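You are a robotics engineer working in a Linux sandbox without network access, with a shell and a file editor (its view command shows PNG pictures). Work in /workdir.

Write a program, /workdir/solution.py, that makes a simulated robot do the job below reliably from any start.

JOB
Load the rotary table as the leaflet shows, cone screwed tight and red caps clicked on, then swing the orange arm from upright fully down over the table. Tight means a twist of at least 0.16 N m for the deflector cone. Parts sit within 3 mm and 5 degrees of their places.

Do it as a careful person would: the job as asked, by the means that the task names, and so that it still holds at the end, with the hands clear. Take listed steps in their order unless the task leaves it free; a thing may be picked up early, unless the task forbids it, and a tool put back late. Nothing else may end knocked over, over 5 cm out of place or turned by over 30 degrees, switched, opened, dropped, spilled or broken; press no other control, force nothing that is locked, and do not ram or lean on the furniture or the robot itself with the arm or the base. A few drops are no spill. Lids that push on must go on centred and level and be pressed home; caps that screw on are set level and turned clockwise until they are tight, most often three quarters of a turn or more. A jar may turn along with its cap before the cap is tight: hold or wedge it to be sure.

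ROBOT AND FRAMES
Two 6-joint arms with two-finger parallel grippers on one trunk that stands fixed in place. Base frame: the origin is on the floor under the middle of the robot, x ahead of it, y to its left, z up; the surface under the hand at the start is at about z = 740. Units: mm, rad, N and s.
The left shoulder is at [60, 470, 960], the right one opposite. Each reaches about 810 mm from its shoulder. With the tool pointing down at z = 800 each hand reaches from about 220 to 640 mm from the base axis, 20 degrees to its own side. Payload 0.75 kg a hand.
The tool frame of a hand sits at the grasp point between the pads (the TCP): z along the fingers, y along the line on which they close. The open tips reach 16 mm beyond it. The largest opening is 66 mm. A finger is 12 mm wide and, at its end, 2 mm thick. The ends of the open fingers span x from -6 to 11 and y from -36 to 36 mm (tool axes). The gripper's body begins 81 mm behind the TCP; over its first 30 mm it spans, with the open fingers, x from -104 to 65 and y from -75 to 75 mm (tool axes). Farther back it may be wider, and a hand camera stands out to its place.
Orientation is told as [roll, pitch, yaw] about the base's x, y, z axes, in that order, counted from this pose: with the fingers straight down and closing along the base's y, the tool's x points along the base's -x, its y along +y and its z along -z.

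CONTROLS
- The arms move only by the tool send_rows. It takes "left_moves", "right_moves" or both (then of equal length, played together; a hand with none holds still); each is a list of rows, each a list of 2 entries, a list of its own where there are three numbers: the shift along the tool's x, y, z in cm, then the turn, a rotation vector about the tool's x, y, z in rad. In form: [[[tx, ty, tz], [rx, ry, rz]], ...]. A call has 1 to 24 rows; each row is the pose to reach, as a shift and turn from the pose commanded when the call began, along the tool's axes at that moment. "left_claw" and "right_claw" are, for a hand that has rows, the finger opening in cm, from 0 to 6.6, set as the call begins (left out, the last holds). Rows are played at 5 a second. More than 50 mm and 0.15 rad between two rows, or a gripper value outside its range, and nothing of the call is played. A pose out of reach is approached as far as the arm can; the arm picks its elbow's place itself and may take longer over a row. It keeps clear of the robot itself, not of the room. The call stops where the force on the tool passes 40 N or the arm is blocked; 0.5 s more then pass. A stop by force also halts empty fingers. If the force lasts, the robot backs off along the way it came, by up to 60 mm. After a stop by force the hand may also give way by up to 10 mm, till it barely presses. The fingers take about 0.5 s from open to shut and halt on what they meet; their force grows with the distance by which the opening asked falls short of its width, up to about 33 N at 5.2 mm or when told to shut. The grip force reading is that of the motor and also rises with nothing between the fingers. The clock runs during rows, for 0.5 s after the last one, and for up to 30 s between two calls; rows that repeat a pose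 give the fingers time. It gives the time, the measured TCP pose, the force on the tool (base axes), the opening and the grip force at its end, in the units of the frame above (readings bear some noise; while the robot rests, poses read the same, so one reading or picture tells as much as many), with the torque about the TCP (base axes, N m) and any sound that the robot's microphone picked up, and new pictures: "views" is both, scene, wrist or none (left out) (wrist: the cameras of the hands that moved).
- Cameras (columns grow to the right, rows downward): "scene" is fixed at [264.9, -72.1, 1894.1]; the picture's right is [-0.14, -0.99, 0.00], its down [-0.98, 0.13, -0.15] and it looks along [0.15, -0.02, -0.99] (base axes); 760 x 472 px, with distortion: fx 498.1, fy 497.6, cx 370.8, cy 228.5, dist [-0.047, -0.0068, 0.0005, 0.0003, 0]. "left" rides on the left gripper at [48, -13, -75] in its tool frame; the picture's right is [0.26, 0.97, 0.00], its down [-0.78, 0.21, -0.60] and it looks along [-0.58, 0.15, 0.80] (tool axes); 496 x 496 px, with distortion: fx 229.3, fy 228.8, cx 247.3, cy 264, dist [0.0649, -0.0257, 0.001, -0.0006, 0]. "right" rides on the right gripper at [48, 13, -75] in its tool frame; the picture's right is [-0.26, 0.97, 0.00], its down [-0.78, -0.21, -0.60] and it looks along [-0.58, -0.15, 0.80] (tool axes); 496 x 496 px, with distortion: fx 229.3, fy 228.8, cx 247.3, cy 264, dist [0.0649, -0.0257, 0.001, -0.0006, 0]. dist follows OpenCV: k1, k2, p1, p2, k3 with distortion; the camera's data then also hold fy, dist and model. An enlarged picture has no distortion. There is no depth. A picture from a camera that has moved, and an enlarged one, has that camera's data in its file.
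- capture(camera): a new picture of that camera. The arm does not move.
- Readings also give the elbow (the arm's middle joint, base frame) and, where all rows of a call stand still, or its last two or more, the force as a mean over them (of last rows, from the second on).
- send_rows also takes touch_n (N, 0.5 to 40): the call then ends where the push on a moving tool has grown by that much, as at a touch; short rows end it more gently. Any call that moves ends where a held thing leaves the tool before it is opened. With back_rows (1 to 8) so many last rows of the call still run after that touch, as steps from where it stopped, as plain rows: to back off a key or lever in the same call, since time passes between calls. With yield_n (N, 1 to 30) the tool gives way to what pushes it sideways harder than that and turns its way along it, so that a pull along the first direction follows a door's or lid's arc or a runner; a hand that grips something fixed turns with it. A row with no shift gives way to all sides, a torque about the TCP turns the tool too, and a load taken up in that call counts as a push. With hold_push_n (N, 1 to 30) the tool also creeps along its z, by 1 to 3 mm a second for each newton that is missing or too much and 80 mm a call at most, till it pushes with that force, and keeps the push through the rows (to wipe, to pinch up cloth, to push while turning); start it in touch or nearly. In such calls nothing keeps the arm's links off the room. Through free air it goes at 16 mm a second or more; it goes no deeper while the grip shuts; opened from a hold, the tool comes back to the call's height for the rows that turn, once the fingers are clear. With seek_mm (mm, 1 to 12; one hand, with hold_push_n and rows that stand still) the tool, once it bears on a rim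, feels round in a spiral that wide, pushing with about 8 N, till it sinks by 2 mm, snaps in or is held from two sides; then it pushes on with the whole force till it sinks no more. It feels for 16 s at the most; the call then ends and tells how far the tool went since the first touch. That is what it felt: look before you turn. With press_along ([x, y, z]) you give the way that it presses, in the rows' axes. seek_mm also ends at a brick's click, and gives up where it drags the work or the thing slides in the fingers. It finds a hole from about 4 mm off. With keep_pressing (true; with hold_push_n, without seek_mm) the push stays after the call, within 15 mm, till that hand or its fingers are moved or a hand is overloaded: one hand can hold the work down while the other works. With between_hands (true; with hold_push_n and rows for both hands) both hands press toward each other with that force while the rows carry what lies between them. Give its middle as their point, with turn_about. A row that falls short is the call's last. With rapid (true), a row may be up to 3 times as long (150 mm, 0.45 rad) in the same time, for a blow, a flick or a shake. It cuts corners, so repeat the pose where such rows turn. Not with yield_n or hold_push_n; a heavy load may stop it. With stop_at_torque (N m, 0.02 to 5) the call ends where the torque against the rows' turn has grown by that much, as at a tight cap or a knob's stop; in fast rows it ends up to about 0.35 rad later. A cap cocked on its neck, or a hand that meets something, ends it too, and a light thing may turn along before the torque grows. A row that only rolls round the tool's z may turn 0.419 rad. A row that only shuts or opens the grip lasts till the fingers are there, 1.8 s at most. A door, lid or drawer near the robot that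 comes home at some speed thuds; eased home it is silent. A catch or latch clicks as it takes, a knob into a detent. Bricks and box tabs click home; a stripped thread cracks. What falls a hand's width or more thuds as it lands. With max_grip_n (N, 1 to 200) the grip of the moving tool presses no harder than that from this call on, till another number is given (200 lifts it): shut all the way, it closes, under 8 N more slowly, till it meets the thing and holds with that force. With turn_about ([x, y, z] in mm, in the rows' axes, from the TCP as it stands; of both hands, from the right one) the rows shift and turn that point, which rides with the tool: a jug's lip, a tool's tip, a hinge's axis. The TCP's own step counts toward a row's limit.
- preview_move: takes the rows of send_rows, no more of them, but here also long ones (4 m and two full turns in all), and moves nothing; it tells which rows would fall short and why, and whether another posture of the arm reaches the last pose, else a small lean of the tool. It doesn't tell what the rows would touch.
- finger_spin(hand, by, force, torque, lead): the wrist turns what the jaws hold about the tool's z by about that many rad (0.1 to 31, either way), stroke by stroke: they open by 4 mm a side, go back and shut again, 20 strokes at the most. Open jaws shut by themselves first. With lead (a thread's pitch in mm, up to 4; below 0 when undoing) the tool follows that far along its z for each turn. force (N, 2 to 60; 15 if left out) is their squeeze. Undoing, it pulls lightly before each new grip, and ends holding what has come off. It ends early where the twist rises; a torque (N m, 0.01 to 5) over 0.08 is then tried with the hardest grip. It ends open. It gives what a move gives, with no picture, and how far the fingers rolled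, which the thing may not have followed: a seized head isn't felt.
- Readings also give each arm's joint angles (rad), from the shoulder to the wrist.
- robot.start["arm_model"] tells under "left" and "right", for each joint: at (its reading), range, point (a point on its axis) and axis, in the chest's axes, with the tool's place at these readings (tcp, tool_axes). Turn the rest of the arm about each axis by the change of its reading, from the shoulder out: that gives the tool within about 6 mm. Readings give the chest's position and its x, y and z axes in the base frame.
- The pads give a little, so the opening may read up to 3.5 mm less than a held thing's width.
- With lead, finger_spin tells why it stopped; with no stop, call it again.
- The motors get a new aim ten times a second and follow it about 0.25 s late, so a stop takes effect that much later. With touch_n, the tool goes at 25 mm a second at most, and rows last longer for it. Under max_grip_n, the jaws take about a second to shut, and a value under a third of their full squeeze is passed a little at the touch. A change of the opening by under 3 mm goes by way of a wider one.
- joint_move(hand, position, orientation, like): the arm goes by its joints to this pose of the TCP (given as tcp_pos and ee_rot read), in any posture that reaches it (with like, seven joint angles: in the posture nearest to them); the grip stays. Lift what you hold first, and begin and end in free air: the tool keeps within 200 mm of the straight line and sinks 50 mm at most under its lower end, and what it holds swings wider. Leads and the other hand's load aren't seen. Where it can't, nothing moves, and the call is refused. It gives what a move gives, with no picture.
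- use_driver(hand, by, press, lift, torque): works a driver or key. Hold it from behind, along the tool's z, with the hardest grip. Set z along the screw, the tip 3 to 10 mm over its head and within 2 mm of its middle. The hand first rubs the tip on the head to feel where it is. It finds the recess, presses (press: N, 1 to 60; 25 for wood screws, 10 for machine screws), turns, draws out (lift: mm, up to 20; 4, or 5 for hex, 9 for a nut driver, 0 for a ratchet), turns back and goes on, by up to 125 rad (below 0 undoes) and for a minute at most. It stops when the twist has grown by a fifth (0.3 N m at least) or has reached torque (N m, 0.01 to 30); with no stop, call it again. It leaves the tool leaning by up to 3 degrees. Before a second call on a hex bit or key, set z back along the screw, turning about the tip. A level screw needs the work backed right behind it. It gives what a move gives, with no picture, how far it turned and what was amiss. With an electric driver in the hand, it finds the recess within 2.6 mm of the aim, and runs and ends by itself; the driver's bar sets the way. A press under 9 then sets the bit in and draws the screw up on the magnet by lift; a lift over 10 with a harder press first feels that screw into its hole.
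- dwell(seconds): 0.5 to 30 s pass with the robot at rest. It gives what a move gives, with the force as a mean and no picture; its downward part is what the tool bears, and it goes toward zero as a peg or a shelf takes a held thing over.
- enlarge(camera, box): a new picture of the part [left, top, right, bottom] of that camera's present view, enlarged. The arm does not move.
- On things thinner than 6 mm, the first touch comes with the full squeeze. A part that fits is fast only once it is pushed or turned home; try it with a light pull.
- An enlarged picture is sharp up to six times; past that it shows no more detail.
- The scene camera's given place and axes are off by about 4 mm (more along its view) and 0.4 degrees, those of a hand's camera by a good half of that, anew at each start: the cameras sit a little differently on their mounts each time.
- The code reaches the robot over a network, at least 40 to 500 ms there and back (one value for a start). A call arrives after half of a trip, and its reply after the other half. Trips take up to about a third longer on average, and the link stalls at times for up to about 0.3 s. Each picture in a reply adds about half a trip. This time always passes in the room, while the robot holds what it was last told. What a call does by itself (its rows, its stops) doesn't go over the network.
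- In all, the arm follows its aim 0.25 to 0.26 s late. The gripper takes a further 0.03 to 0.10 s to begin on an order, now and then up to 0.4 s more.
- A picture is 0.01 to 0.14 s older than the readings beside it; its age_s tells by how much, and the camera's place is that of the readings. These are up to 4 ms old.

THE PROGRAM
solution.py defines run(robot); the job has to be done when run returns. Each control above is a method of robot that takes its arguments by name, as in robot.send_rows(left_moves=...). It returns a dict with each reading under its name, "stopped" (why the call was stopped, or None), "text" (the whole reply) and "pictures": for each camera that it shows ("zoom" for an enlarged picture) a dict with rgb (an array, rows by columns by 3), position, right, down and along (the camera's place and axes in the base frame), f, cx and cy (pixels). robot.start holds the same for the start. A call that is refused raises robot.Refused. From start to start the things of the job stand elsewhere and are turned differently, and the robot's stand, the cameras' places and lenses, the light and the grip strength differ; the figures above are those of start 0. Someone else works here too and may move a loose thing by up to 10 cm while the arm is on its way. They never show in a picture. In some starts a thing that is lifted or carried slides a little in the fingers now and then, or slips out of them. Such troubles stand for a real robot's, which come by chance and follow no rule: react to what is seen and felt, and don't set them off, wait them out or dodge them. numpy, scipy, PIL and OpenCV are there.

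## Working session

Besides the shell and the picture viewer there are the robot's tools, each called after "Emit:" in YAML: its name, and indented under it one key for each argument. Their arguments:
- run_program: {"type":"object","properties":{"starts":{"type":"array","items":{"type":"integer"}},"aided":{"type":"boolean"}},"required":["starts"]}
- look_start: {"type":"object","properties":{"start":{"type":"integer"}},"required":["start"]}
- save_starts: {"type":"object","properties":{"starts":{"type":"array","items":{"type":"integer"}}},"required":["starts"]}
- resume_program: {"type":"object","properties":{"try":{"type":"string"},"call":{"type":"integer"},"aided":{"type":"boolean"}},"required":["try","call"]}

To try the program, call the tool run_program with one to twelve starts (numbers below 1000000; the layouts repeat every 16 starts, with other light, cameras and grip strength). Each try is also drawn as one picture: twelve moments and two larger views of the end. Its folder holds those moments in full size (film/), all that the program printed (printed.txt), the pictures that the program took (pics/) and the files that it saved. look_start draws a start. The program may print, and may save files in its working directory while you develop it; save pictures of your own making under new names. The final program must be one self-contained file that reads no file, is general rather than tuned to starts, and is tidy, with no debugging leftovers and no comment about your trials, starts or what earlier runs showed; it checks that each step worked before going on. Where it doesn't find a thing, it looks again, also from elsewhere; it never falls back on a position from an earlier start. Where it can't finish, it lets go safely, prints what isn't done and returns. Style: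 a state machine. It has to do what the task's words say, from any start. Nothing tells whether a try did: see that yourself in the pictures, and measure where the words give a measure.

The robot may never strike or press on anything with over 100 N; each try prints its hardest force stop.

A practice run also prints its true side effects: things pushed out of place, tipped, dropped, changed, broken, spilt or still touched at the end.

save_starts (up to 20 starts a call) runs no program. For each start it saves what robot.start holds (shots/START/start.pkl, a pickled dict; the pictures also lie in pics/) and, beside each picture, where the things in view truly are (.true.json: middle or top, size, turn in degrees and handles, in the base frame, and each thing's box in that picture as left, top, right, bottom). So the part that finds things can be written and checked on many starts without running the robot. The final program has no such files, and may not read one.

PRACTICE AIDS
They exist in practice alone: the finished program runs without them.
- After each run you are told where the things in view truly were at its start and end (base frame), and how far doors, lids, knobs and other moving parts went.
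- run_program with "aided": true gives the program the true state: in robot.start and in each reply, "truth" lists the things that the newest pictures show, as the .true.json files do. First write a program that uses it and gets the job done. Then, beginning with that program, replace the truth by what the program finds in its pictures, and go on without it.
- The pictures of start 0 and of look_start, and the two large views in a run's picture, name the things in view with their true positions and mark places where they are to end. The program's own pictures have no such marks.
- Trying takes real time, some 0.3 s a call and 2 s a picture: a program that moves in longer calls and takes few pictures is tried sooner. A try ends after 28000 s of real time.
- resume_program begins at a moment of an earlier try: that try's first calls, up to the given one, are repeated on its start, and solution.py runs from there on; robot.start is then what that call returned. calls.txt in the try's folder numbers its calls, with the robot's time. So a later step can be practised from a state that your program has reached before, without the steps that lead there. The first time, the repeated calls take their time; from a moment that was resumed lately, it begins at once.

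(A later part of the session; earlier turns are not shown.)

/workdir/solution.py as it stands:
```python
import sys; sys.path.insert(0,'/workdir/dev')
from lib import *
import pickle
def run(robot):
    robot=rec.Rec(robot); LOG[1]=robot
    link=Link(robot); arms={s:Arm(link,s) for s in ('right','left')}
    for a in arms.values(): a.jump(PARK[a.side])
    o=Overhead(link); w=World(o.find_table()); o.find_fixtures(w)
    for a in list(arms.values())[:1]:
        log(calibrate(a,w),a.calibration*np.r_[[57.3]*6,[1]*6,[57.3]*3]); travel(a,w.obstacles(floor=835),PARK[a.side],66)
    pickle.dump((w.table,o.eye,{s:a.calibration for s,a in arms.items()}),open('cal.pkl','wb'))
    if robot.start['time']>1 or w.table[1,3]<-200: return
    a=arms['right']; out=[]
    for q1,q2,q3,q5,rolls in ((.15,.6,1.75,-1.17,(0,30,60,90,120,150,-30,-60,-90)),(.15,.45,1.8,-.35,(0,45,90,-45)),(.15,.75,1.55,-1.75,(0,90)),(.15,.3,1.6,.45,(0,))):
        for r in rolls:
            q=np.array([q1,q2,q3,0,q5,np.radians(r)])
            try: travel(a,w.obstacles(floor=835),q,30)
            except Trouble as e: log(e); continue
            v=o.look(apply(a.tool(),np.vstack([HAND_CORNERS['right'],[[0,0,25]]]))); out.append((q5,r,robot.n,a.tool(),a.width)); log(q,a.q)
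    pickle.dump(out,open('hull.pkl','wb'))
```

```bash
cd /workdir; cat dev/build.py dev/lib.py dev/rec.py dev/plan.py dev/diag2.py dev/exp.py
```

```text
"""python3 dev/build.py [dev|final]: writes solution.py from the source parts."""
import sys,glob,re,ast
mode=sys.argv[1]
src='\n\n'.join(open(f).read().strip('\n')+'\n' for f in sorted(glob.glob('/workdir/src/*.py')))
if mode=='final':
    tree=ast.parse(src); lines=src.split('\n'); drop=set()
    for n in ast.walk(tree):
        if isinstance(n,ast.Expr) and isinstance(n.value,ast.Call) and getattr(n.value.func,'id','')=='note': drop|=set(range(n.lineno-1,n.end_lineno))
    src='\n'.join(l for i,l in enumerate(lines) if i not in drop); ast.parse(src); assert 'note(' not in src
else:
    src+='\n\nimport sys; sys.path.insert(0,"/workdir/dev")\nexec(open("/workdir/dev/hooks.py").read())\n'
    if len(sys.argv)>2: src+=open(sys.argv[2]).read()
open('/workdir/solution.py','w').write(src); print(len(src.split('\n')),'lines')
"""Dev: loads all source parts into one namespace."""
import glob, sys
sys.path.insert(0,'/workdir/dev')
for _f in sorted(glob.glob('/workdir/src/*.py')):
    exec(compile(open(_f).read(), _f, 'exec'))
import rec
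np.set_printoptions(precision=2,suppress=True,linewidth=170)
def rpose(r,side): return pose(Rotation.from_euler('xyz',r[side+'_ee_rot']).as_matrix()@DOWN, r[side+'_tcp_pos'])
def rq(r,side): return np.delete(r[side+'_joint angles'],2)*JOINT_SIGN[side]
import pickle as _pk, time as _tm
LOG=[None,None]
def log(*a):
    if LOG[0] is None: LOG[0]=open('log.txt','a')
    print('[%s]'%(LOG[1].n if LOG[1] is not None else '-'),*a,file=LOG[0],flush=True)
def note(kind,*a):
    if kind=='sight':
        side,view,fit,table,good=a; E=inverse(table)@view.eye@fit.placed
        log('sight',side,'share %.2f n %d'%(fit.share,fit.count),good,'err',E[:3,3],np.degrees(rotvec(E[:3,:3])))
    else: log(kind,*a)
def zoom_at(arm,P,r): return arm.look(np.array(P)+np.vstack([np.eye(3),-np.eye(3)])*r,6)
"""Dev only: wraps the robot, records every call and reply."""
import pickle, time, os
class Rec:
    def __init__(s, robot):
        s.r = robot; s.start = robot.start; s.Refused = robot.Refused; s.n = 0
        s.f = open('rec.pkl', 'wb'); s.t0 = time.time()
        s._dump('start', {}, robot.start)
    def _dump(s, name, kw, rep):
        d = {k: v for k, v in rep.items() if k != 'pictures'}
        d['pictures'] = {c: {k: v for k, v in p.items() if k != 'rgb'} for c, p in rep.get('pictures', {}).items()}
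        files = sorted(os.listdir('pics')) if d['pictures'] else []
        for c in d['pictures']:
            m = [f for f in files if f.endswith('_%s.png' % c)]
            d['pictures'][c]['file'] = max(m, key=lambda f: int(f.split('_')[0])) if m else None
        pickle.dump((s.n, name, kw, d, time.time() - s.t0), s.f); s.f.flush()
    def __getattr__(s, name):
        fn = getattr(s.r, name)
        def call(**kw):
            rep = fn(**kw); s.n += 1
            s._dump(name, kw, rep)
            return rep
        return call
def load(d):
    out = []
    with open(os.path.join(d, 'rec.pkl'), 'rb') as f:
        while True:
            try: out.append(pickle.load(f))
            except Exception: break
    return out
def pic(d, e, cam=None):
    import cv2
    ps = e[3]['pictures']; p = dict(ps[cam] if cam else list(ps.values())[0])
    p['rgb'] = cv2.imread(os.path.join(d, 'pics', p['file']))[:, :, ::-1].copy()
    return p
from det import *
S={s.name:s for s in NEEDED}
class FL: pass
def mkworld(s):
    table,eye=pickle.load(open(glob.glob(f'/workdir/runs/01[23]_start{s}')[0]+'/bench.pkl','rb')); w=fixtures(s,table,None,None)
    w.parts=[Part(S[n],T,sc) for n,T,sc in pickle.load(open(f'/workdir/dev/cache/parts{s}.pkl','rb'))]
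    if s==14: w.parts.append(Part(SMALL_GEAR,table@pose(None,[205,-25,-48]),.5))
    w.mark_border(); link=FL(); link.readings=pickle.load(open('/workdir/shots/0/start.pkl','rb'))
    arms=[Arm(link,x) for x in ('right','left')]; arms[0].sightings=[1]
    return w,arms
def desc(g): return 'l%.2f'%np.arctan2(*(-g.held[[0,2],2]*[1,1])) 
if __name__=='__main__':
  for s in map(int,sys.argv[1:]):
    w,arms=mkworld(s); P=Planner(w,arms); out=[]; t0=time.time(); worst=0; at={a.side:PARK[a.side] for a in arms}
    for n in range(40):
        if not w.open_slots(): break
        t=time.time(); m=P.next_move(); worst=max(worst,time.time()-t)
        if m is None: out.append('STUCK %s'%[(p.shape.name,p.middle-w.table[:3,3]) for p in w.loose() if p.shape in [x.shape for x in w.open_slots()]]); break
        a=m.arm; a.sightings=[1]; direct=m.slot in w.open_slots(); fl=''
        for b in arms:
            if b is not a and at[b.side] is not PARK[b.side]:
                if plan_route(b,w.obstacles(floor=760),PARK[b.side],40,start=at[b.side]) is None: fl+='!park'
                at[b.side]=PARK[b.side]
        if plan_route(a,w.obstacles(floor=760),m.pick.hover,m.pick.opening,start=at[a.side]) is None: fl+='!to'
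        pl=P.best_place(a,m.part,m.grip.held,m.grip.width,[m.slot])[2]
        if plan_route(a,w.obstacles(m.part,floor=760),pl.hover,m.grip.width,m.part.shape.hull.moved(m.grip.held),start=m.pick.hover) is None: fl+='!carry'
        at[a.side]=pl.hover
        out.append('%s%s%s:%.1f%s%s'%(a.side[0].upper() if a.side=='left' else '',m.part.shape.name[:2],'' if direct else '~%s'%(m.slot.placed[:2,3]-w.table[:2,3]).round(),m.cost,(desc(m.grip) if m.cost>4 else '')+('' if m.grip in GRIPS[m.part.shape] else 'T%.1f'%m.pick.room),fl))
        w.parts.remove(m.part); w.parts.append(Part(m.part.shape,m.slot.placed)); w.parts[-1].slot=m.slot if direct else None
    print(s,w.table[:2,3].round(),'t %.0f worst %.1f'%(time.time()-t0,worst),' '.join(out),flush=True)
from plan import *
cases={1:[(209,-12)],2:[(192,93)],9:[(150,64),(200,70)],10:[(181,121)],13:[(126,153)],14:[(188,87),(205,-25)],15:[(38,355)]}
def comp(ob,side,tool,opening):
    corners=apply(tool,HAND_CORNERS[side]); P=apply(inverse(tool),ob.near(apply(tool,[0,0,-90]),220))
    folded=np.c_[P[:,0],np.abs(P[:,1])-opening/2,P[:,2]]
    return np.array([corners[:,2].min()-ob.floor]+[h.distance(folded).min() for h in FINGER]+[h.distance(P).min() for h in HAND[side]])
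rng=np.random.default_rng(0)
for s,L in cases.items():
    w,arms=mkworld(s)
    for xy in L:
        p=min(w.parts,key=lambda p:np.linalg.norm(p.middle[:2]-w.table[:2,3]-xy)); w2=copy(w); w2.parts=[p]; ob=w2.around(p,p.placed)
        print(s,p.shape.name,p.middle)
        for a in arms:
          for rmax in (0,.45):
            def ev(x):
                sp,lean,roll,h=x; g=Grip(p.shape,h,lean); tool=p.shape.squared(p.placed)@pose(about_z(sp))@inverse(g.held)@pose(None,PINCH)@pose(rot([roll,0,0]))@pose(None,-PINCH)
                q=a.joints(tool)
                if q is None or tool[2,2]>-.1: return -99,x,None,None,None
                op=min(g.width+7,66); return min(ob.clearance(a.side,tool,op),ob.arm_clearance(a.side,q)),x,q,tool,op
            lo=np.array([-4,-1.5 if p.tilt<.5 else -2.6,-rmax,p.shape.pinches[0]]); hi=np.array([4,1.5 if p.tilt<.5 else 2.6,rmax,p.shape.pinches[1]+1])
            R=sorted([ev(x) for x in rng.uniform(lo,hi,(2500,4))],key=lambda r:-r[0])[:5]
            if R[0][2] is None: continue
            for sc in (.1,.05,.03,.01):
                R=[max([r]+[ev(np.clip(r[1]+rng.normal(0,sc,4)*[1,1,1,15],lo,hi)) for _ in range(50)],key=lambda r:r[0]) for r in R]
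            r=max(R,key=lambda r:r[0]); print('   ',a.side,'room %.1f'%r[0],r[1],'q',r[2],'arm %.0f'%ob.arm_clearance(a.side,r[2]),comp(ob,a.side,r[3],r[4]).round())
import sys; sys.path.insert(0,'/workdir/dev')
from lib import *
import pickle,time,os
class X: pass
def draw(v,shape,placed,hulls=(),name=None):
    im=np.ascontiguousarray(v.rgb.astype(np.uint8)[:,:,::-1])
    e,px,n=in_picture(v,shape.outline(inverse(placed)[:3,3]),placed,hulls)
    for p in px: cv2.circle(im,(int(p[0]*16),int(p[1]*16)),10,(0,255,0),-1,cv2.LINE_AA,4)
    if name: cv2.imwrite('o_%03d_%s.png'%(LOG[1].n,name),im)
    return im
def tilt(T): return np.degrees(T[:2,2])
def locate(a,shape,T,span=12,sigma=(4,4,1.5,.02,.02,.2),name='loc'):
    v=a.look(apply(T,shape.hull.corners)[:,None].repeat(4,1).reshape(-1,3)+np.tile(circle(span,0,4),(len(shape.hull.corners),1)),5)
    c=sorted([x for ph in shape.phases for x in slide(v,shape.outline,T@pose(about_z(ph)),span,0.8,v.fingers)],key=lambda x:-x[0])
    s=v.focal[0]/np.linalg.norm(T[:3,3]-v.eye[:3,3])
    f=fit_edges(v,shape.outline,inverse(v.eye)@c[0][1],sigma,(1.6*s,1.1*s,.7*s,4,3,2),v.fingers)
    draw(v,shape,f.placed,v.fingers,name); W=v.eye@f.placed
    log(name,shape.name,'score %.2f share %.2f'%(c[0][0],f.share),W[:3,3],'moved',W[:3,3]-T[:3,3],'tilt',tilt(W))
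    return W,v
def best_spin(a,ob,T,g,rise=50,openings=None):
    best=None
    for sp in np.arange(24)*np.pi/12:
        tool=tool_for(T,g.held,sp); q=a.joints(tool); q2=a.joints(shifted(tool,rise*UP))
        if q is None or q2 is None or q[4]<.25: continue
        c=min(ob.clearance(a.side,shifted(tool,h*UP),g.opening) for h in (0,15,rise))
        cost=-min(c,10)+abs(q[3])*2+abs(q[5])*.5+ (100 if c<1 else 0)
        if best is None or cost<best[0]: best=cost,sp,c
    return best
def go(W,a,tool,opening,load=None,skip=()):
    p=plan_route(a,W.room.without(*skip),a.joints(tool),opening,load)
    s=a.follow(p,200,opening if load is None else None,rest=1)
    if s: log('STOP',s)
def upright(T): return pose(turn_between(T[:3,2],UP)@T[:3,:3],T[:3,3])
def pick(W,a,name,g,rise=50):
    shape,T=W.parts[name]; ob=W.room.without(name); cost,sp,c=best_spin(a,ob,T,g,rise); log('pick',name,'spin',sp,'clear',c)
    tool=tool_for(T,g.held,sp); go(W,a,shifted(tool,rise*UP),g.opening)
    T2,v=locate(a,shape,T); T=pose(T[:3,:3],T2[:3,3]); tool=tool_for(T,g.held,sp)
    a.follow(a.line_to(shifted(tool,rise*.8*UP))+a.line_to(tool,shifted(tool,rise*.8*UP)),70,trim=True,rest=1)
    log('at',a.tool()[:3,3]-tool[:3,3],a.settle(tool,PINCH,1.2,2))
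    a.set_jaws(0,3); log('grip',a.width,a.read('grip_force'),'tool moved',a.tool()[:3,3]-tool[:3,3]); held=inverse(a.tool())@T2
    a.move(shifted(a.tool(),rise*UP),80,rest=1); del W.room.clouds[name]
    return inhand(a,shape,held)
def inhand(a,shape,held):
    T,v=locate(a,shape,a.tool()@held,5,(3,3,3,.1,.1,.2),'hand'); h=inverse(v.tool)@T
    d=inverse(held)@h; log('  held',h[:3,3],'change',h[:3,3]-held[:3,3],np.degrees(h[:3,2]-held[:3,2]),'w',a.width,'F',a.read('force'))
    return h
def canon(held):
    z=held[:3,2]; y=unit(np.array([0,1.,0])-z*z[1]); return pose(np.c_[np.cross(y,z),y,z],held[:3,3])
def insert(W,a,g,held,T,entry,force,rise=None,speed=30):
    shape=g.shape; g2=X(); g2.held=canon(held); g2.opening=g.opening; rise=rise or entry+22
    cost,sp,c=best_spin(a,W.room.without(),T,g2,rise); log('place spin',sp,'clear',c)
    tool=tool_for(T,g2.held,sp); go(W,a,shifted(tool,rise*UP),g.width,shape.hull.moved(held))
    held=inhand(a,shape,held); h=canon(held); tool=tool_for(T,h,sp); foot=h[:3,3]
    def state(s):
        P=a.tool()@h; log('  ',s,P[:3,3]-T[:3,3],'tilt',tilt(P),'F',a.read('force'),'w',a.width,'lag',(a.command[:3,3]-a.read_pose()[:3,3]),a.link.readings['text'][:0])
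    top=shifted(tool,(entry+3)*UP); a.move(top,40,trim=True,rest=1); state('above'); a.settle(top,foot); state('settled')
    s=a.follow(a.line_to(tool,top,step=4),speed,trim=True,rest=1); state('down %s'%s)
    for f in force:
        s=a.follow([a.joints(tool)],speed,push=(-f*UP,T[:3,3]),rest=1); state('push %s %s'%(f,s)); log(a.link.readings['text'][-200:])
    return held
def release(W,a,g,name,T,rise=50):
    a.follow([a.q],30,rest=0); a.set_jaws(g.opening,3); a.move(shifted(a.tool(),rise*UP),70,rest=1)
    T2,v=locate(a,g.shape,T,8,(3,3,3,.05,.05,.2),'left'); W.parts[name]=g.shape,upright(T2); W.room.clouds[name]=apply(T2,g.shape.cloud)
def setup(robot,parts):
    W=X(); W.link=Link(robot); W.arms={s:Arm(W.link,s) for s in ('left','right')}
    for a in W.arms.values(): a.jump(PARK[a.side])
    b=Bench(W.link); b.find_table(); W.table=b.table; log('table',b.table[:3,3])
    room=W.room=Room(); room.clouds['table']=apply(b.table,table_cloud()); room.clouds['lever']=apply(b.table,lever_cloud())
    room.clouds['all']=box_cloud((260,760),(-860,320),(800,800),30.)
    calibrate(W.arms['right'],b.table,room.without(),6); del room.clouds['all']
    W.parts={k:(s,pose(None,[x,y,740])) for k,(s,x,y) in parts.items()}
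    for k,(s,T) in W.parts.items(): room.clouds[k]=apply(T,s.cloud)
    return W
def save(W):
    pickle.dump(dict(table=W.table,clouds=W.room.clouds,parts={k:(s.name,T) for k,(s,T) in W.parts.items()},arms={s:(a.calibration,a.command,a.heading,a.opening) for s,a in W.arms.items()}),open('state_%d.pkl'%LOG[1].n,'wb')); log('saved')
def load(robot,path,startdir='/workdir/shots/0/start.pkl'):
    d=pickle.load(open(path,'rb')); W=X(); W.link=Link(robot); W.link.readings['pictures']=pickle.load(open(startdir,'rb'))['pictures']; W.arms={s:Arm(W.link,s) for s in ('left','right')}
    for s,a in W.arms.items(): a.calibration,a.command,a.heading,a.opening=d['arms'][s]
    S={s.name:s for s in (ARBOR,CAP,CONE,SMALL_GEAR,LARGE_GEAR)}
    W.table=d['table']; W.room=Room(); W.room.clouds=d['clouds']; W.parts={k:(S[n],T) for k,(n,T) in d['parts'].items()}
    return W
```

```bash
cd /workdir; cat runs/011_start0/solution.py; echo ------; cat runs/011_start0/log.txt | cut -c1-200 | head -70; echo -----; cat runs/010_start0/solution.py; echo ----; cat dev/t9.py; cat dev/det.py
```

```text
import sys; sys.path.insert(0,'/workdir/dev')
from exp import *
def run(robot):
    robot=rec.Rec(robot); LOG[1]=robot
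    W=load(robot,'/workdir/runs/009_start0/state_146.pkl'); a=W.arms['right']
    def st(s):
        c=solve_joints('right',a.command,a.q); r=a.link.readings
        log(s,'q6 %.3f lag6 %.4f'%(a.q[5],c[5]-a.q[5]),'pos',a.tool()[:3,3]-W.table[:3,3],'tq',a.read('wrist_torque'),'F',a.read('force'),'w',a.width,a.read('grip_force'),r.get('heard'),r['time'])
    def roll(by,step,**o):
        n=int(np.ceil(abs(by)/step)); rows=[[[0,0,0],[0,0,by*(k+1)/n]] for k in range(n)]
        r=W.link.call('send_rows',right_moves=rows,**o)
        a.command=a.read_pose() if r['stopped'] else a.command@pose(about_z(by)); return r['stopped']
    st('start'); a.set_jaws(0,3,max_grip_n=20); T0=a.tool(); T0[:2,3]=W.table[:2,3]
    for stroke in range(5):
        tight=False
        while a.q[5]<2.4:
            s=roll(.6,.1,stop_at_torque=.12); st(s)
            if s or abs(a.read('wrist_torque')[2])>.15: tight=True; break
        if tight: break
        z=a.tool()[2,3]; a.follow([a.q],30); a.set_jaws(48,2); roll(-2.6-a.q[5],.4); q=a.q; T=a.tool(); T=pose(turn_between(T[:3,2],-UP)@T[:3,:3],[*W.table[:2,3],z])
        a.move(shifted(T,5*UP),40); a.move(T,30,rest=1); st('back'); a.set_jaws(0,5); a.follow([a.q],30,push=(-3*UP,W.table[:3,3])); st('shut')
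    for i in range(14):
        s=roll(.04,.02); st(s)
        if abs(a.read('wrist_torque')[2])>.36: break
    g=Grip(CONE,9,0.); a.heading=np.zeros(6); release(W,a,g,'cone',W.table@pose(None,[0,0,12]))
    for lean in (.5,.9):
        T=W.table@pose(hand_axes(-.8,lean),[0,0,30])@pose(None,[10,0,-50]); go(W,a,shifted(T,20*UP),66); locate(a,CONE,W.table@pose(None,[0,0,12]),8,(1,1,3,.02,.02,.2))
------
[0] start q6 0.275 lag6 0.0078 pos [-0.17 -0.39 36.72] tq [-0.04, -0.21, 0.09] F [-2.2, -1.7, 6.0] w 34.3 32.9 None 247.6
[2] None q6 0.878 lag6 0.0053 pos [-0.05 -0.09 36.42] tq [0.03, 0.05, 0.03] F [1.8, -0.3, 8.1] w 34.6 20.6 None 251.0
[3] None q6 1.473 lag6 0.0101 pos [ 0.24  0.06 35.69] tq [0.35, -0.27, 0.06] F [-4.7, -2.7, 5.2] w 34.6 20.2 None 252.9
[4] None q6 2.071 lag6 0.0117 pos [ 0.55  0.06 35.49] tq [0.08, -0.18, 0.06] F [-0.3, 1.1, 8.1] w 34.8 20.7 None 255.0
[5] None q6 2.671 lag6 0.0124 pos [ 0.65 -0.02 35.4 ] tq [0.12, -0.15, 0.03] F [-2.1, -3.3, 5.4] w 34.8 20.7 None 257.0
[10] back q6 -2.569 lag6 -0.0005 pos [ 1.16 -0.73 35.03] tq [-0.08, 0.06, -0.03] F [-0.6, -0.9, 1.5] w 48.5 0.0 None 265.5
[12] shut q6 -2.568 lag6 0.0030 pos [ 1.07 -0.34 34.73] tq [0.01, 0.12, -0.04] F [0.0, -0.2, 7.3] w 34.4 19.3 None 268.8
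[13] None q6 -1.975 lag6 0.0096 pos [ 0.96 -0.83 34.64] tq [0.18, -0.08, 0.03] F [-2.2, -1.1, 8.6] w 34.4 19.6 None 270.8
[14] None q6 -1.380 lag6 0.0143 pos [ 0.66 -0.91 34.47] tq [0.07, -0.05, 0.04] F [-0.4, -1.3, 8.4] w 34.4 19.0 None 272.8
[15] None q6 -0.777 lag6 0.0113 pos [-0.16 -1.02 34.18] tq [0.05, -0.22, 0.0] F [-5.0, -3.0, 5.6] w 34.4 19.9 None 274.8
[16] None q6 -0.176 lag6 0.0105 pos [-0.54 -0.63 33.87] tq [0.03, -0.16, 0.04] F [-4.1, -2.9, 6.7] w 34.4 19.4 None 276.7
[17] None q6 0.432 lag6 0.0031 pos [-0.54 -0.05 33.85] tq [0.07, 0.22, 0.0] F [1.0, 0.0, 8.0] w 34.4 19.6 None 278.7
[18] None q6 1.022 lag6 0.0130 pos [-0.53  0.33 33.74] tq [0.09, -0.04, 0.05] F [-2.2, -1.6, 4.3] w 34.4 19.1 None 280.7
[19] None q6 1.626 lag6 0.0084 pos [-0.32  0.63 33.54] tq [-0.05, 0.08, 0.06] F [-0.1, -0.2, 5.9] w 34.4 18.6 None 282.6
[20] None q6 2.222 lag6 0.0127 pos [ 0.08  0.74 33.45] tq [-0.05, 0.22, 0.01] F [4.1, 2.6, 4.9] w 34.4 19.6 None 284.6
[21] None q6 2.823 lag6 0.0116 pos [ 0.68  0.24 33.23] tq [0.03, 0.23, 0.04] F [2.1, 0.4, 5.5] w 34.4 19.2 None 286.7
[26] back q6 -2.590 lag6 0.0022 pos [-0.98  0.52 33.21] tq [-0.09, 0.08, 0.03] F [0.7, 0.6, 1.2] w 48.4 0.2 None 295.0
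[28] shut q6 -2.583 lag6 0.0015 pos [-0.85 -0.18 31.9 ] tq [-0.15, 0.08, -0.01] F [1.1, 2.1, 10.9] w 35.5 19.4 None 298.5
[29] None q6 -1.988 lag6 0.0067 pos [-0.84  0.31 31.79] tq [-0.13, 0.13, 0.03] F [2.9, 1.6, 8.7] w 35.5 19.2 None 300.5
[30] None q6 -1.395 lag6 0.0136 pos [-0.42  0.34 31.81] tq [0.08, -0.2, 0.05] F [2.0, 0.2, 3.9] w 35.5 19.5 None 302.5
[31] None q6 -0.794 lag6 0.0129 pos [ 0.19  0.54 31.5 ] tq [0.02, -0.09, 0.05] F [3.6, 3.1, 6.4] w 35.4 19.4 None 304.4
[32] None q6 -0.184 lag6 0.0024 pos [-0.24 -0.54 31.23] tq [0.1, -0.13, -0.01] F [0.8, 0.3, 3.5] w 35.2 17.9 None 306.4
[33] None q6 0.413 lag6 0.0060 pos [-0.83 -0.44 30.54] tq [-0.14, 0.03, 0.01] F [3.0, 2.3, 7.6] w 34.8 19.5 None 308.6
[34] None q6 1.013 lag6 0.0062 pos [-0.83  0.03 30.42] tq [-0.12, 0.12, 0.02] F [2.5, 2.4, 7.2] w 34.8 19.4 None 310.6
[35] None q6 1.613 lag6 0.0055 pos [-0.52  0.6  30.3 ] tq [0.06, 0.1, 0.0] F [4.0, 3.2, 4.8] w 34.8 19.1 None 312.5
[36] None q6 2.208 lag6 0.0111 pos [-0.01  0.52 30.2 ] tq [0.11, -0.32, 0.04] F [2.1, 1.7, 0.7] w 34.8 19.3 None 314.5
[37] None q6 2.808 lag6 0.0112 pos [ 0.4   0.33 29.9 ] tq [0.04, -0.27, 0.01] F [5.4, 3.3, 1.5] w 34.8 18.8 None 316.5
[42] back q6 -2.585 lag6 -0.0025 pos [ 2.48  0.14 32.27] tq [0.03, -0.01, 0.02] F [-2.8, -0.8, 1.3] w 48.4 0.0 None 324.8
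[44] shut q6 -2.586 lag6 -0.0042 pos [ 2.67 -0.36 31.86] tq [-0.01, -0.08, -0.01] F [-5.2, -3.2, 4.5] w 35.0 19.6 None 328.3
[45] None q6 -1.998 lag6 0.0085 pos [ 3.13 -2.72 31.78] tq [0.02, -0.02, 0.03] F [-7.0, -5.5, 5.8] w 34.7 17.5 None 330.7
[46] None q6 -1.402 lag6 0.0125 pos [ 1.69 -4.11 31.12] tq [-0.08, 0.14, 0.11] F [-10.4, -7.4, 9.1] w 34.7 17.8 None 332.6
[47] None q6 -0.796 lag6 0.0062 pos [-0.43 -3.38 30.5 ] tq [-0.12, 0.15, 0.05] F [-7.9, -5.5, 7.5] w 34.7 17.2 None 334.6
[48] None q6 -0.192 lag6 0.0027 pos [-1.41 -1.93 30.38] tq [-0.1, 0.2, 0.06] F [-7.9, -4.4, 7.0] w 34.7 17.4 None 336.6
[49] None q6 0.405 lag6 0.0048 pos [-1.28 -0.62 29.5 ] tq [-0.16, 0.18, -0.02] F [-7.5, -5.2, 8.8] w 34.7 17.5 None 338.8
[50] None q6 1.002 lag6 0.0086 pos [-0.96  0.29 29.02] tq [-0.11, -0.03, 0.03] F [-8.3, -5.5, 3.0] w 34.5 18.2 None 340.7
[51] None q6 1.601 lag6 0.0093 pos [-0.64  0.76 28.99] tq [-0.21, 0.31, -0.03] F [-2.5, -1.4, 1.9] w 34.5 17.6 None 342.7
[52] None q6 2.200 lag6 0.0102 pos [ 0.36  1.03 28.95] tq [-0.1, 0.32, 0.03] F [-3.2, -1.5, 2.8] w 34.5 17.0 None 344.7
[53] None q6 2.806 lag6 0.0042 pos [ 1.08  1.02 28.71] tq [0.01, 0.12, 0.01] F [-3.0, -0.3, 7.1] w 34.5 17.5 None 346.7
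[58] back q6 -2.594 lag6 -0.0006 pos [-1.36 -0.25 29.87] tq [-0.05, 0.0, 0.02] F [-0.7, -0.2, 0.8] w 48.7 0.0 None 355.0
[60] shut q6 -2.594 lag6 0.0040 pos [-1.34 -0.04 28.68] tq [-0.13, 0.13, 0.01] F [3.1, 2.9, 10.9] w 35.4 19.6 None 358.3
[61] stopped in row 6 (right hand): the torque grew by the amount asked; the commanded pose is now the measured one q6 -2.066 lag6 0.0000 pos [-2.22  1.05 28.29] tq [-0.3, 0.23, -0.17] F [3.0, 2.7, 2.
[62] None q6 -2.066 lag6 0.0400 pos [-2.22  1.05 28.29] tq [-0.15, 0.18, 0.09] F [2.2, 1.7, 1.6] w 34.7 20.4 None 361.8
[63] None q6 -2.034 lag6 0.0481 pos [-2.22  1.13 28.27] tq [0.02, 0.12, 0.22] F [2.7, 1.6, -0.4] w 34.7 20.1 None 362.9
[64] None q6 -1.996 lag6 0.0507 pos [-2.21  1.23 28.27] tq [-0.02, 0.14, 0.22] F [1.7, 1.1, -0.6] w 34.7 19.3 None 364.2
[65] None q6 -1.969 lag6 0.0638 pos [-2.12  1.24 28.29] tq [-0.27, 0.07, 0.27] F [2.2, 0.6, -0.5] w 34.7 19.3 None 365.4
[66] None q6 -1.924 lag6 0.0585 pos [-2.23  1.31 28.36] tq [0.06, -0.19, 0.33] F [-2.8, -2.8, -4.0] w 34.7 19.6 None 366.6
[67] None q6 -1.891 lag6 0.0650 pos [-1.92  1.52 28.27] tq [-0.28, 0.24, 0.3] F [1.7, 1.8, 2.8] w 34.7 20.0 None 367.7
[68] None q6 -1.855 lag6 0.0692 pos [-1.91  1.52 28.26] tq [-0.07, -0.12, 0.33] F [0.2, -1.1, 1.2] w 34.7 19.5 None 368.9
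[69] None q6 -1.815 lag6 0.0689 pos [-2.    1.62 28.26] tq [-0.21, 0.0, 0.34] F [0.9, 1.1, -0.4] w 34.7 20.5 None 370.1
[70] None q6 -1.773 lag6 0.0673 pos [-2.01  1.71 28.25] tq [0.01, -0.11, 0.34] F [0.0, 0.9, -1.5] w 34.7 19.2 None 371.3
[71] None q6 -1.746 lag6 0.0804 pos [-2.2   2.11 28.26] tq [-0.13, 0.06, 0.41] F [4.0, 1.5, -0.2] w 34.7 20.6 None 372.4
[75] left cone score 0.74 share 0.67 [ 505.72 -167.42  797.64] moved [-0.44  0.43 -2.36] tilt [-0.38 -1.42]
[78] loc cone score 0.71 share 0.61 [ 506.91 -168.58  799.26] moved [ 0.75 -0.72 -0.74] tilt [-0.62  1.24]
[80] loc cone score 0.64 share 0.50 [ 506.48 -167.85  799.84] moved [ 0.32  0.   -0.16] tilt [-0.38  0.17]
-----
import sys; sys.path.insert(0,'/workdir/dev')
from exp import *
def run(robot):
    robot=rec.Rec(robot); LOG[1]=robot
    W=load(robot,'/workdir/runs/009_start0/state_146.pkl'); a=W.arms['right']
    def st(s):
        c=solve_joints('right',a.command,a.q); r=a.link.readings
        log(s,'q6 %.3f lag6 %.4f'%(a.q[5],c[5]-a.q[5]),'pos',a.tool()[:3,3]-W.table[:3,3],'tq',a.read('wrist_torque'),'F',a.read('force'),'w',a.width,a.read('grip_force'),r.get('heard'),r['time'])
    def roll(by,step,**o):
        n=int(np.ceil(abs(by)/step)); rows=[[[0,0,0],[0,0,by*(k+1)/n]] for k in range(n)]
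        r=W.link.call('send_rows',right_moves=rows,**o)
        a.command=a.read_pose() if r['stopped'] else a.command@pose(about_z(by)); return r['stopped']
    log(list(a.link.readings)); st('start'); a.set_jaws(0,3,max_grip_n=12); st('soft')
    for i in range(5): st(roll(.5,.15))
    a.set_jaws(46,3); roll(-2.6,.4); roll(-2.6,.4); st('back'); a.set_jaws(0,6); st('shut')
    for i in range(20):
        s=roll(.25,.07); st(s)
        if abs(a.read('wrist_torque')[2])>.15: break
    for i in range(6):
        s=roll(.03,.015); st(s)
        if abs(a.read('wrist_torque')[2])>.33: break
    g=Grip(CONE,9,0.); a.heading=np.zeros(6); release(W,a,g,'cone',W.table@pose(None,[0,0,12])); save(W)
    def lever(phi,lean,r=178): return W.table@pose(None,HINGE)@pose(hand_axes(0,lean),about_y(-phi)@[0,0,r])@pose(None,-PINCH*[1,1,.5])
    T=lever(0,1.15); go(W,a,T@pose(None,[0,0,-60]),50); v=a.look(); a.move(T,50,rest=1); a.settle(T,PINCH,1.5,1); v=a.look(); a.set_jaws(0,6,max_grip_n=18); st('grip')
    phi=0
    for new in np.radians([5,10,20,30,45,60,75,85,90,93,96]):
        s=a.follow([a.joints(lever(p,1.15),a.q) for p in np.linspace(phi,new,5)[1:]],50,rest=1); phi=new
        p=apply(inverse(W.table@pose(None,HINGE))@a.tool(),PINCH*[1,1,.5]); log('phi',np.degrees(phi),'at',np.degrees(np.arctan2(-p[0],p[2])),np.hypot(p[0],p[2]),p[1],s,a.read('force'),a.read('wrist_torque'),a.width,a.link.readings.get('heard'),a.link.readings['text'][-30:])
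        if s: break
    a.look(); a.set_jaws(50,4,max_grip_n=200); a.move(shifted(a.tool(),[-40,0,70])); a.look(); a.jump(PARK['right'])
    b=Bench(W.link); b.find_table(); log(b.table[:3,3],rotvec(b.table[:3,:3]))
----
import sys; sys.path.insert(0,'/workdir/dev')
from exp import *
d='runs/010_start0'; R={e[0]:e for e in rec.load(d)}; S=pickle.load(open('runs/009_start0/state_146.pkl','rb')); cal=S['arms']['right'][0]; table=S['table']
def hv(n):
    v=View(rec.pic(d,R[n])); q=solve_joints('right',v.eye@inverse(nominal_mount('right')),rq(R[n-1][3],'right'))
    v.eye=shifted(forward('right',q+cal[:6]),cal[6:9])@pose(rot(cal[12:]),cal[9:12])@nominal_mount('right'); return v
H=Turned('h',[[(11,157),(11,195),(9,197)]],[(11,157,1),(11,195,1),(9,197,1)],sense=1)
N=Turned('n',[[(9.5,12),(9.5,28)],[(6.5,28),(6.5,44)]],[(9.5,28,1),(6.5,44,1)])
NP=pose(about_y(-np.pi/2),[0,0,140])
def outline(eye):
    bar=[line([x,y,25],[x,y,154],3,weight=.5) for x in (-11.5,11.5) for y in (-11.5,11.5) if (eye[0]*x>130)!=(eye[1]*y>130)]
    return Edges.join([H.outline(eye),N.outline(apply(inverse(NP),eye)).moved(NP)]+bar)
class L: pass
L.outline=staticmethod(outline); LOG[1]=X(); LOG[1].n=0
ims=[]
sv=View(rec.pic(d,R[64])); f=fit_edges(sv,lambda e:RINGS,inverse(sv.eye)@table,[20,20,12,.007,.007,.1],(14,9,6,4,3,2,2)); sv.eye=table@inverse(f.placed)
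for n,phi in ((43,0),(45,0),(58,88),(61,88),(64,88)):
    v=hv(n) if n<64 else sv; T=table@pose(about_y(-np.radians(phi)),HINGE)
    f=fit_edges(v,outline,inverse(v.eye)@T,[.7,.7,.7,.003,.1,.003],(10,7,5,4,3,2,2)); E=inverse(table)@v.eye@f.placed
    print(n,f.share,E[:3,3],np.degrees(np.arctan2(-E[0,2],E[2,2]))); im=draw(v,L,f.placed)
    c=v.pixels(apply(f.placed,[0,0,150])).astype(int); im=cv2.getRectSubPix(im,(240,240),(float(c[0]),float(c[1]))); ims.append(cv2.resize(im,(400,400),interpolation=cv2.INTER_CUBIC))
cv2.imwrite('view/a.png',np.hstack(ims))
import sys; sys.path.insert(0,'/workdir/dev')
from lib import *
import pickle,time,json,glob,os
VERB=bool(os.environ.get("V"))
def note(*a): 
    if VERB: print('  ',*a)
import lib; lib.note=note
def loadscene(s):
    d=glob.glob(f'/workdir/runs/01[23]_start{s}')[0]; R=rec.load(d); table,eye=pickle.load(open(d+'/bench.pkl','rb'))
    V=[View(rec.pic(d,e)) for e in R[3:]]
    for v in V: v.eye=eye
    return table,V[0],V[2:]
def drawall(v,world,parts=None):
    im=np.ascontiguousarray(v.rgb.astype(np.uint8)[:,:,::-1])
    for sh,T,c in [(p.shape,p.placed,(0,255,0)) for p in (world.parts if parts is None else parts)]+[(f,T,(0,255,255)) for f,T in world.fixtures]:
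        P=inverse(v.eye)@T; e,px,n=in_picture(v,sh.outline(inverse(P)[:3,3]),P)
        for p in px[::2]: cv2.circle(im,(int(p[0]*16),int(p[1]*16)),6,c,-1,cv2.LINE_AA,4)
    return im
def best_tile(tiles,P): return min(tiles,key=lambda v:np.abs((v.pixels(apply(inverse(v.eye),P))-v.size/2)/v.size).max())
def fixtures(s,table,full,tiles):
    w=World(table); fn=f'/workdir/dev/cache/fix{s}.pkl'
    if os.path.exists(fn):
        for f,T in zip(FIXTURES,pickle.load(open(fn,'rb'))): w.add_fixture(f,T)
        return w
    for f in FIXTURES:
        T=find_fixture(full,f,w)
        if not f.bulk: T=refine_fixture(best_tile(tiles,T[:3,3]),f,T)
        w.add_fixture(f,T)
    pickle.dump([T for f,T in w.fixtures],open(fn,'wb')); return w
def truth(s): return [(t['name'].replace('mask ',''),np.array(t['centre']),t['tilt']) for t in json.load(open(f'/workdir/shots/{s}/pics/000_scene.true.json'))['things']]
def compare(s,w):
    tr=truth(s); P=w.parts; off=np.zeros(3)
    for _ in range(2):
        d=[min([p.middle-c for p in P if p.shape.name==n]+[np.ones(3)*99],key=lambda d:np.linalg.norm(d-off)) for n,c,t in tr]; off=np.median(d,0)
    out=[];used=set()
    for n,c,t in tr:
        p=min([p for p in P if p.shape.name==n],key=lambda p:np.linalg.norm(p.middle-c-off),default=None)
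        if p is None or np.linalg.norm(p.middle-c-off)>9 or abs(np.degrees(p.tilt)-t)>20: out.append(f'MISS {n} {c-w.table[:3,3]} {t}')
        else: used.add(id(p))
    for p in P:
        if id(p) not in used and p.shape not in (CAP,CONE): out.append(f'FALSE {p.shape.name} {p.middle-w.table[:3,3]} {np.degrees(p.tilt):.0f} {p.score:.2f}')
    return off,out
if __name__=='__main__':
  for s in map(int,sys.argv[1:]):
    table,full,tiles=loadscene(s); w=fixtures(s,table,full,tiles); t=time.time()
    finds=find_parts(w,[(v,apply(table,[x,y,-48]),(90,180)) for v,(x,y) in zip(tiles,product((-130,50,230),(-360,0,360)))]); off,out=compare(s,w)
    rest=[p for p in finds if not any(overlap(p.view,p,o) for o in w.parts)]
    print('start',s,'t %.0f'%(time.time()-t),'off',off,'missing',[m.name for m in w.missing()],'low',[(p.shape.name,round(float(p.score),2)) for p in sorted(w.parts,key=lambda p:p.score)[:3]],'rest',[(p.shape.name,round(float(p.score),2)) for p in sorted(rest,key=lambda p:-p.score)[:3]],flush=True)
    for o in out: print('    ',o)
    ims=[cv2.resize(drawall(v,w),(760,472)) for v in tiles]; cv2.imwrite(f'/workdir/view/f{s}.png',np.vstack([np.hstack(ims[i:i+3][::-1]) for i in (6,3,0)]))
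    pickle.dump([(p.shape.name,p.placed,p.score) for p in w.parts],open(f'/workdir/dev/cache/parts{s}.pkl','wb'))
```

```bash
cd /workdir; cat runs/009_start0/log.txt | cut -c1-190 | head -120; ls runs/009_start0 | head -50
```

```text
[4] table [ 506.16 -167.86  788.  ]
[6] sight right share 0.87 n 300 True err [ -0.72  -7.11 -14.52] [-2.16 -3.87  2.56]
[8] sight right share 0.93 n 321 True err [-6.77  2.71 -0.51] [0.05 0.42 0.4 ]
[10] sight right share 0.96 n 367 True err [-0.28 -1.09 -0.02] [-0.13 -0.02 -0.1 ]
[12] sight right share 0.91 n 371 True err [-0.66 -0.34 -0.17] [-0.02  0.17 -0.03]
[14] sight right share 0.97 n 374 True err [-0.26  0.18  0.05] [0.01 0.04 0.07]
[16] sight right share 0.97 n 314 True err [-0.21 -0.54  0.05] [-0.03  0.08  0.03]
[16] saved
[16] pick a1 spin 0.7853981633974483 clear 25.600170554139577
[18] loc arbor score 0.53 share 0.72 [ 339.49 -179.2   739.36] moved [ 0.49 -0.2  -0.64] tilt [ 0.12 -0.08]
[19] at [-1.04 -0.17 -0.31] [-1.03 -0.21 -0.3 ]
[20] grip 10.8 33.1 tool moved [-0.61 -0.24 -0.65]
[22] hand arbor score 0.34 share 0.57 [ 338.88 -179.75  789.17] moved [0.54 0.12 0.24] tilt [-0.44  0.88]
[22]   held [ 1.76  0.13 51.22] change [-0.2   0.01 -0.13] [-0.01  0.88 -0.  ] w 10.8 F [0.6, 0.0, -4.3]
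[22] place spin 0.5235987755982988 clear 18.151477897598852
[24] hand arbor score 0.48 share 0.73 [ 437.9  -206.61  827.87] moved [ 0.2  0.2 -0.1] tilt [0.18 0.08]
[24]   held [ 1.76  0.17 51.36] change [-0.    0.04  0.14] [-0.09 -0.09 -0.  ] w 10.8 F [-3.0, -2.1, -0.4]
[25]    above [ 0.89 -0.78 19.07] tilt [-0.19 -0.06] F [1.3, 0.0, 1.9] w 10.8 lag [ 2.07 -0.04  3.44] 
[30]    settled [-0.48  0.69 20.42] tilt [-0.01 -0.21] F [-0.7, -0.5, -2.8] w 10.8 lag [ 4.75  3.49 14.69] 
[31]    down None [ 0.12 -0.29  0.54] tilt [0.08 0.31] F [1.3, 0.6, 1.9] w 10.8 lag [1.96 0.07 2.58] 
[32]    push 5 None [-0.41  0.07 -0.13] tilt [ 0.15 -0.15] F [2.5, 1.0, -2.1] w 10.8 lag [1.23 0.85 9.8 ] 
[32] lbow: [221.7, -352.0, 1195.1]
right joints allow a turn about the tool's z of: [2.967, -2.967]
chest position: [-0.0, 0.1, 960.0]
chest axes: [[1.0, 0.0, -0.0001], [0.0, 1.0, 0.0], [0.0001, 0.0, 1.0]]
[36] left arbor score 0.63 share 0.72 [ 438.49 -207.39  788.79] moved [-0.27 -0.27 -0.21] tilt [0.06 0.03]
[36] saved
[36] pick a2 spin 1.0471975511965976 clear 40.0
[38] loc arbor score 0.51 share 0.67 [328.03 -16.32 739.66] moved [ 1.03 -0.32 -0.34] tilt [ 0.1  -0.12]
[39] at [-0.02 -0.34  0.52] [-0.01 -0.32  0.53]
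[40] grip 11.0 32.8 tool moved [-0.15 -0.41  0.04]
[42] hand arbor score 0.31 share 0.66 [326.34 -16.45 787.77] moved [0.14 0.32 0.01] tilt [0.13 0.05]
[42]   held [19.43  0.16 48.06] change [-0.11  0.22 -0.17] [ 0.02  0.25 -0.01] w 11.0 F [0.2, 0.5, -4.5]
[42] place spin 0.7853981633974483 clear 13.954634310525535
[44] hand arbor score 0.31 share 0.60 [ 439.51 -131.77  826.26] moved [ 0.08  0.05 -0.14] tilt [0.13 0.22]
[44]   held [19.44  0.15 48.1 ] change [ 0.01 -0.01  0.03] [-0.03 -0.01  0.01] w 11.0 F [4.7, 3.8, -3.3]
[45]    above [-2.24  1.75 19.57] tilt [ 0.08 -0.08] F [-0.7, 0.4, 0.9] w 11.0 lag [1.12 2.78 4.72] 
[50]    settled [ 0.64 -1.   21.05] tilt [0.03 0.18] F [-1.2, -0.8, -2.4] w 11.0 lag [ 5.75  4.78 18.03] 
[51]    down None [1.3  1.01 2.18] tilt [-0.23 -0.29] F [1.8, 0.8, 1.8] w 11.0 lag [-0.64  1.79  1.39] 
[52]    push 5 None [-0.72 -0.6  -0.71] tilt [0.08 0.13] F [4.7, 4.1, 8.4] w 11.0 lag [-4.55 -2.82 -5.46] 
[52] lbow: [190.5, -346.2, 1208.7]
right joints allow a turn about the tool's z of: [3.142, -2.793]
chest position: [-0.0, 0.2, 960.0]
chest axes: [[1.0, 0.0, 0.0], [0.0, 1.0, -0.0001], [0.0, 0.0001, 1.0]]
[56] left arbor score 0.49 share 0.66 [ 438.3  -129.48  788.59] moved [-0.16 -0.36 -0.41] tilt [0.09 0.03]
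[56] saved
[56] pick S spin 3.141592653589793 clear 12.52914363630637
[58] loc small gear score 0.57 share 0.72 [ 364.84 -234.43  739.7 ] moved [ 0.84 -1.43 -0.3 ] tilt [-0.03  0.13]
[61] at [-0.7  -0.99 -0.95] [-0.6  -0.67 -0.36]
[62] grip 30.7 32.5 tool moved [-0.8  -0.87 -0.45]
[64] hand small gear score 0.30 share 0.74 [ 364.35 -235.45  788.7 ] moved [ 0.35 -1.12  0.1 ] tilt [0.48 0.35]
[64]   held [ 3.46  0.4  20.38] change [ 0.15  1.27 -0.17] [ 0.15 -0.07  0.  ] w 30.7 F [0.0, -0.1, -4.2]
[64] place spin 0.5235987755982988 clear 11.299112181586679
[67] hand small gear score 0.30 share 0.65 [ 439.56 -207.6   868.33] moved [ 0.19  0.16 -0.14] tilt [0.05 0.18]
[67]   held [ 3.47  0.39 20.43] change [ 0.01 -0.01  0.06] [-0.    0.02 -0.  ] w 30.7 F [0.8, -0.1, 1.3]
[68]    above [-1.54 -0.59 33.98] tilt [ 0.21 -0.08] F [0.0, -0.6, 0.2] w 30.7 lag [1.46 2.42 3.31] 
[70]    settled [ 0.19  0.11 33.89] tilt [-0.11 -0.02] F [2.3, 1.2, -0.3] w 30.7 lag [1.47 2.43 9.08] 
[71]    down None [-0.57  0.4   0.02] tilt [0.25 0.  ] F [0.0, 0.8, 1.3] w 30.7 lag [1.6  1.04 3.05] 
[72]    push 5 None [-0.08  0.59 -0.14] tilt [ 0.03 -0.06] F [3.6, 2.6, 2.8] w 30.7 lag [ 1.68 -0.23  9.89] 
[72] lbow: [221.7, -350.2, 1193.5]
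right joints allow a turn about the tool's z of: [2.967, -2.967]
chest position: [-0.1, 0.1, 960.0]
chest axes: [[1.0, 0.0, 0.0001], [0.0, 1.0, 0.0], [-0.0001, 0.0, 1.0]]
[76] left small gear score 0.34 share 0.49 [ 438.74 -206.68  814.31] moved [-0.02  0.43  0.31] tilt [ 0.07 -0.08]
[76] saved
[76] pick L spin 3.141592653589793 clear 11.916983880546013
[79] loc large gear score 0.44 share 0.60 [ 344.57 -356.43  739.89] moved [ 0.57 -1.43 -0.11] tilt [-0.03  0.21]
[81] at [-0.88 -1.09  0.07] [ 0.39  0.85 -0.25]
[82] grip 50.9 33.4 tool moved [ 1.48  1.07 -0.39]
[84] hand large gear score 0.40 share 0.65 [ 344.63 -356.03  788.58] moved [ 0.7   0.96 -0.03] tilt [0.29 0.33]
[84]   held [ 4.61  0.44 20.46] change [ 0.24 -0.76 -0.07] [ 0.03 -0.01 -0.01] w 50.9 F [0.1, -0.2, -5.5]
[84] place spin 0.7853981633974483 clear 11.704372128438479
[87] hand large gear score 0.45 share 0.64 [ 434.53 -134.07  861.59] moved [ 0.09  0.02 -0.07] tilt [0.7  0.69]
[87]   held [ 4.69  0.47 20.37] change [ 0.08  0.02 -0.09] [-0.04 -0.01  0.02] w 50.9 F [-2.1, -1.7, -1.2]
[88]    above [-0.06  0.67 35.68] tilt [ 0.02 -0.02] F [-1.3, -1.1, 0.0] w 50.9 lag [2.31 4.39 6.19] 
[88]    settled [-0.06  0.67 35.68] tilt [ 0.02 -0.02] F [-1.3, -1.1, 0.0] w 50.9 lag [2.31 4.39 6.19] 
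[89]    down None [ 0.56  0.07 -0.29] tilt [0.16 0.27] F [-1.3, -2.2, 4.1] w 50.9 lag [1.47 3.08 5.31] 
[90]    push 5 None [-1.   -0.62 -0.26] tilt [0.25 0.18] F [4.0, 4.0, 0.4] w 50.9 lag [-0.15 -0.04  8.9 ] 
[90] lbow: [194.9, -339.4, 1202.9]
right joints allow a turn about the tool's z of: [3.142, -2.967]
chest position: [-0.0, 0.1, 960.0]
chest axes: [[1.0, 0.0, 0.0], [0.0, 1.0, -0.0001], [0.0, 0.0001, 1.0]]
[94] left large gear score 0.42 share 0.58 [ 437.73 -129.9   813.84] moved [-0.73 -0.78 -0.16] tilt [ 0.   -0.02]
[94] saved
[94] pick c1 spin 0.2617993877991494 clear 10.12755151106252
[96] loc cap score 0.85 share 0.69 [ 345.06 -101.32  740.37] moved [1.06 0.68 0.37] tilt [-0.04 -0.07]
[97] at [-0.12  0.27  1.27] [-0.18  0.29  1.28]
[98] grip 19.6 33.0 tool moved [-0.23  0.11  0.79]
[100] hand cap score 0.60 share 0.70 [ 345.67 -100.33  790.7 ] moved [-0.16  0.86  0.37] tilt [ 0.56 -0.78]
[100]   held [ 2.41  0.44 23.39] change [ 0.25  0.73 -0.42] [-0.42 -0.66 -0.  ] w 19.6 F [0.0, 1.2, -2.5]
[100] place spin 0.5235987755982988 clear 7.935776099606073
[102] hand cap score 0.55 share 0.67 [ 439.85 -206.43  867.68] moved [0.17 0.12 0.11] tilt [-0.11 -0.03]
[102]   held [ 2.42  0.46 23.36] change [ 0.01  0.02 -0.02] [ 0.01 -0.02  0.  ] w 19.6 F [1.6, 1.0, -2.0]
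[103]    above [-0.76 -1.05 17.33] tilt [-0.01  0.13] F [1.2, 1.3, 0.9] w 19.6 lag [1.97 0.41 3.52] 
[104]    settled [ 0.01  0.69 18.96] tilt [ 0.07 -0.11] F [-3.5, -2.0, -0.3] w 19.6 lag [3.98 1.88 6.39] 
[105]    down None [1.08 0.49 2.09] tilt [-0.32 -0.34] F [-0.2, 0.7, 4.5] w 19.6 lag [ 1.3  -1.    0.38] 
[106]    push 5 None [0.4  0.12 0.53] tilt [-0.13 -0.03] F [1.8, 1.2, 5.0] w 19.6 lag [-1.64  0.08 -1.89] 
[106] lbow: [214.5, -355.9, 1196.0]
right joints allow a turn about the tool's z of: [2.967, -2.967]
chest position: [-0.0, 0.2, 960.0]
chest axes: [[1.0, 0.0, 0.0], [0.0, 1.0, -0.0001], [0.0, 0.0001, 1.0]]
[107]    push 10 None [-0.27  0.06 -0.66] tilt [ 0.27 -0.28] F [0.5, -0.4, 11.6] w 19.6 lag [-4.76 -0.73 -6.55] 
[107] 9, 1196.0]
right joints allow a turn about the tool's z of: [2.967, -2.967]
chest position: [-0.1, 0.2, 960.0]
chest axes: [[1.0, 0.0, 0.0001], [0.0, 1.0, -0.0001], [-0.0001, 0.0001, 1.0]]
heard: snap
[108]    push 20 None [-0.77 -0.01 -0.75] tilt [ 0.3  -0.35] F [7.2, 3.7, 14.1] w 19.6 lag [-7.51 -0.91 -7.17] 
[108] 214.5, -355.9, 1196.0]
right joints allow a turn about the tool's z of: [2.967, -2.967]
chest position: [-0.1, 0.2, 960.0]
chest axes: [[1.0, 0.0, 0.0001], [0.0, 1.0, -0.0001], [-0.0001, 0.0001, 1.0]]
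[112] left cap score 0.82 share 0.70 [ 438.43 -207.03  830.84] moved [-0.33  0.09 -0.16] tilt [ 0.16 -0.05]
[112] saved
[112] pick cone spin 0.2617993877991494 clear 12.301300509743669
[114] loc cone score 0.78 share 0.56 [ 762.14 -333.17  740.06] moved [0.14 0.83 0.06] tilt [-1.33 -0.3 ]
[117] at [0.83 2.72 1.88] [-1.56  0.33 -0.71]
[118] grip 34.7 33.1 tool moved [-1.68  0.47 -0.21]
[120] hand cone score 0.64 share 0.51 [ 757.54 -332.6   767.04] moved [-0.05  0.48  0.59] tilt [-2.4   0.97]
[120]   held [ 7.06 -0.33 19.95] change [-0.5   0.52 -0.54] [ 1.48  1.7  -1.11] w 34.7 F [6.9, 1.1, -5.7]
calls.txt
film
film.png
log.txt
o_018_loc.png
o_022_hand.png
o_024_hand.png
o_036_left.png
o_038_loc.png
o_042_hand.png
o_044_hand.png
o_056_left.png
o_058_loc.png
o_064_hand.png
o_067_hand.png
o_076_left.png
o_079_loc.png
o_084_hand.png
o_087_hand.png
o_094_left.png
o_096_loc.png
o_100_hand.png
o_102_hand.png
o_112_left.png
o_114_loc.png
o_120_hand.png
o_123_hand.png
o_131_left.png
o_134_loc.png
o_138_hand.png
o_140_hand.png
o_152_left.png
pics
printed.txt
rec.pkl
solution.py
state_112.pkl
state_131.pkl
state_146.pkl
state_152.pkl
state_16.pkl
state_36.pkl
state_56.pkl
state_76.pkl
state_94.pkl
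```

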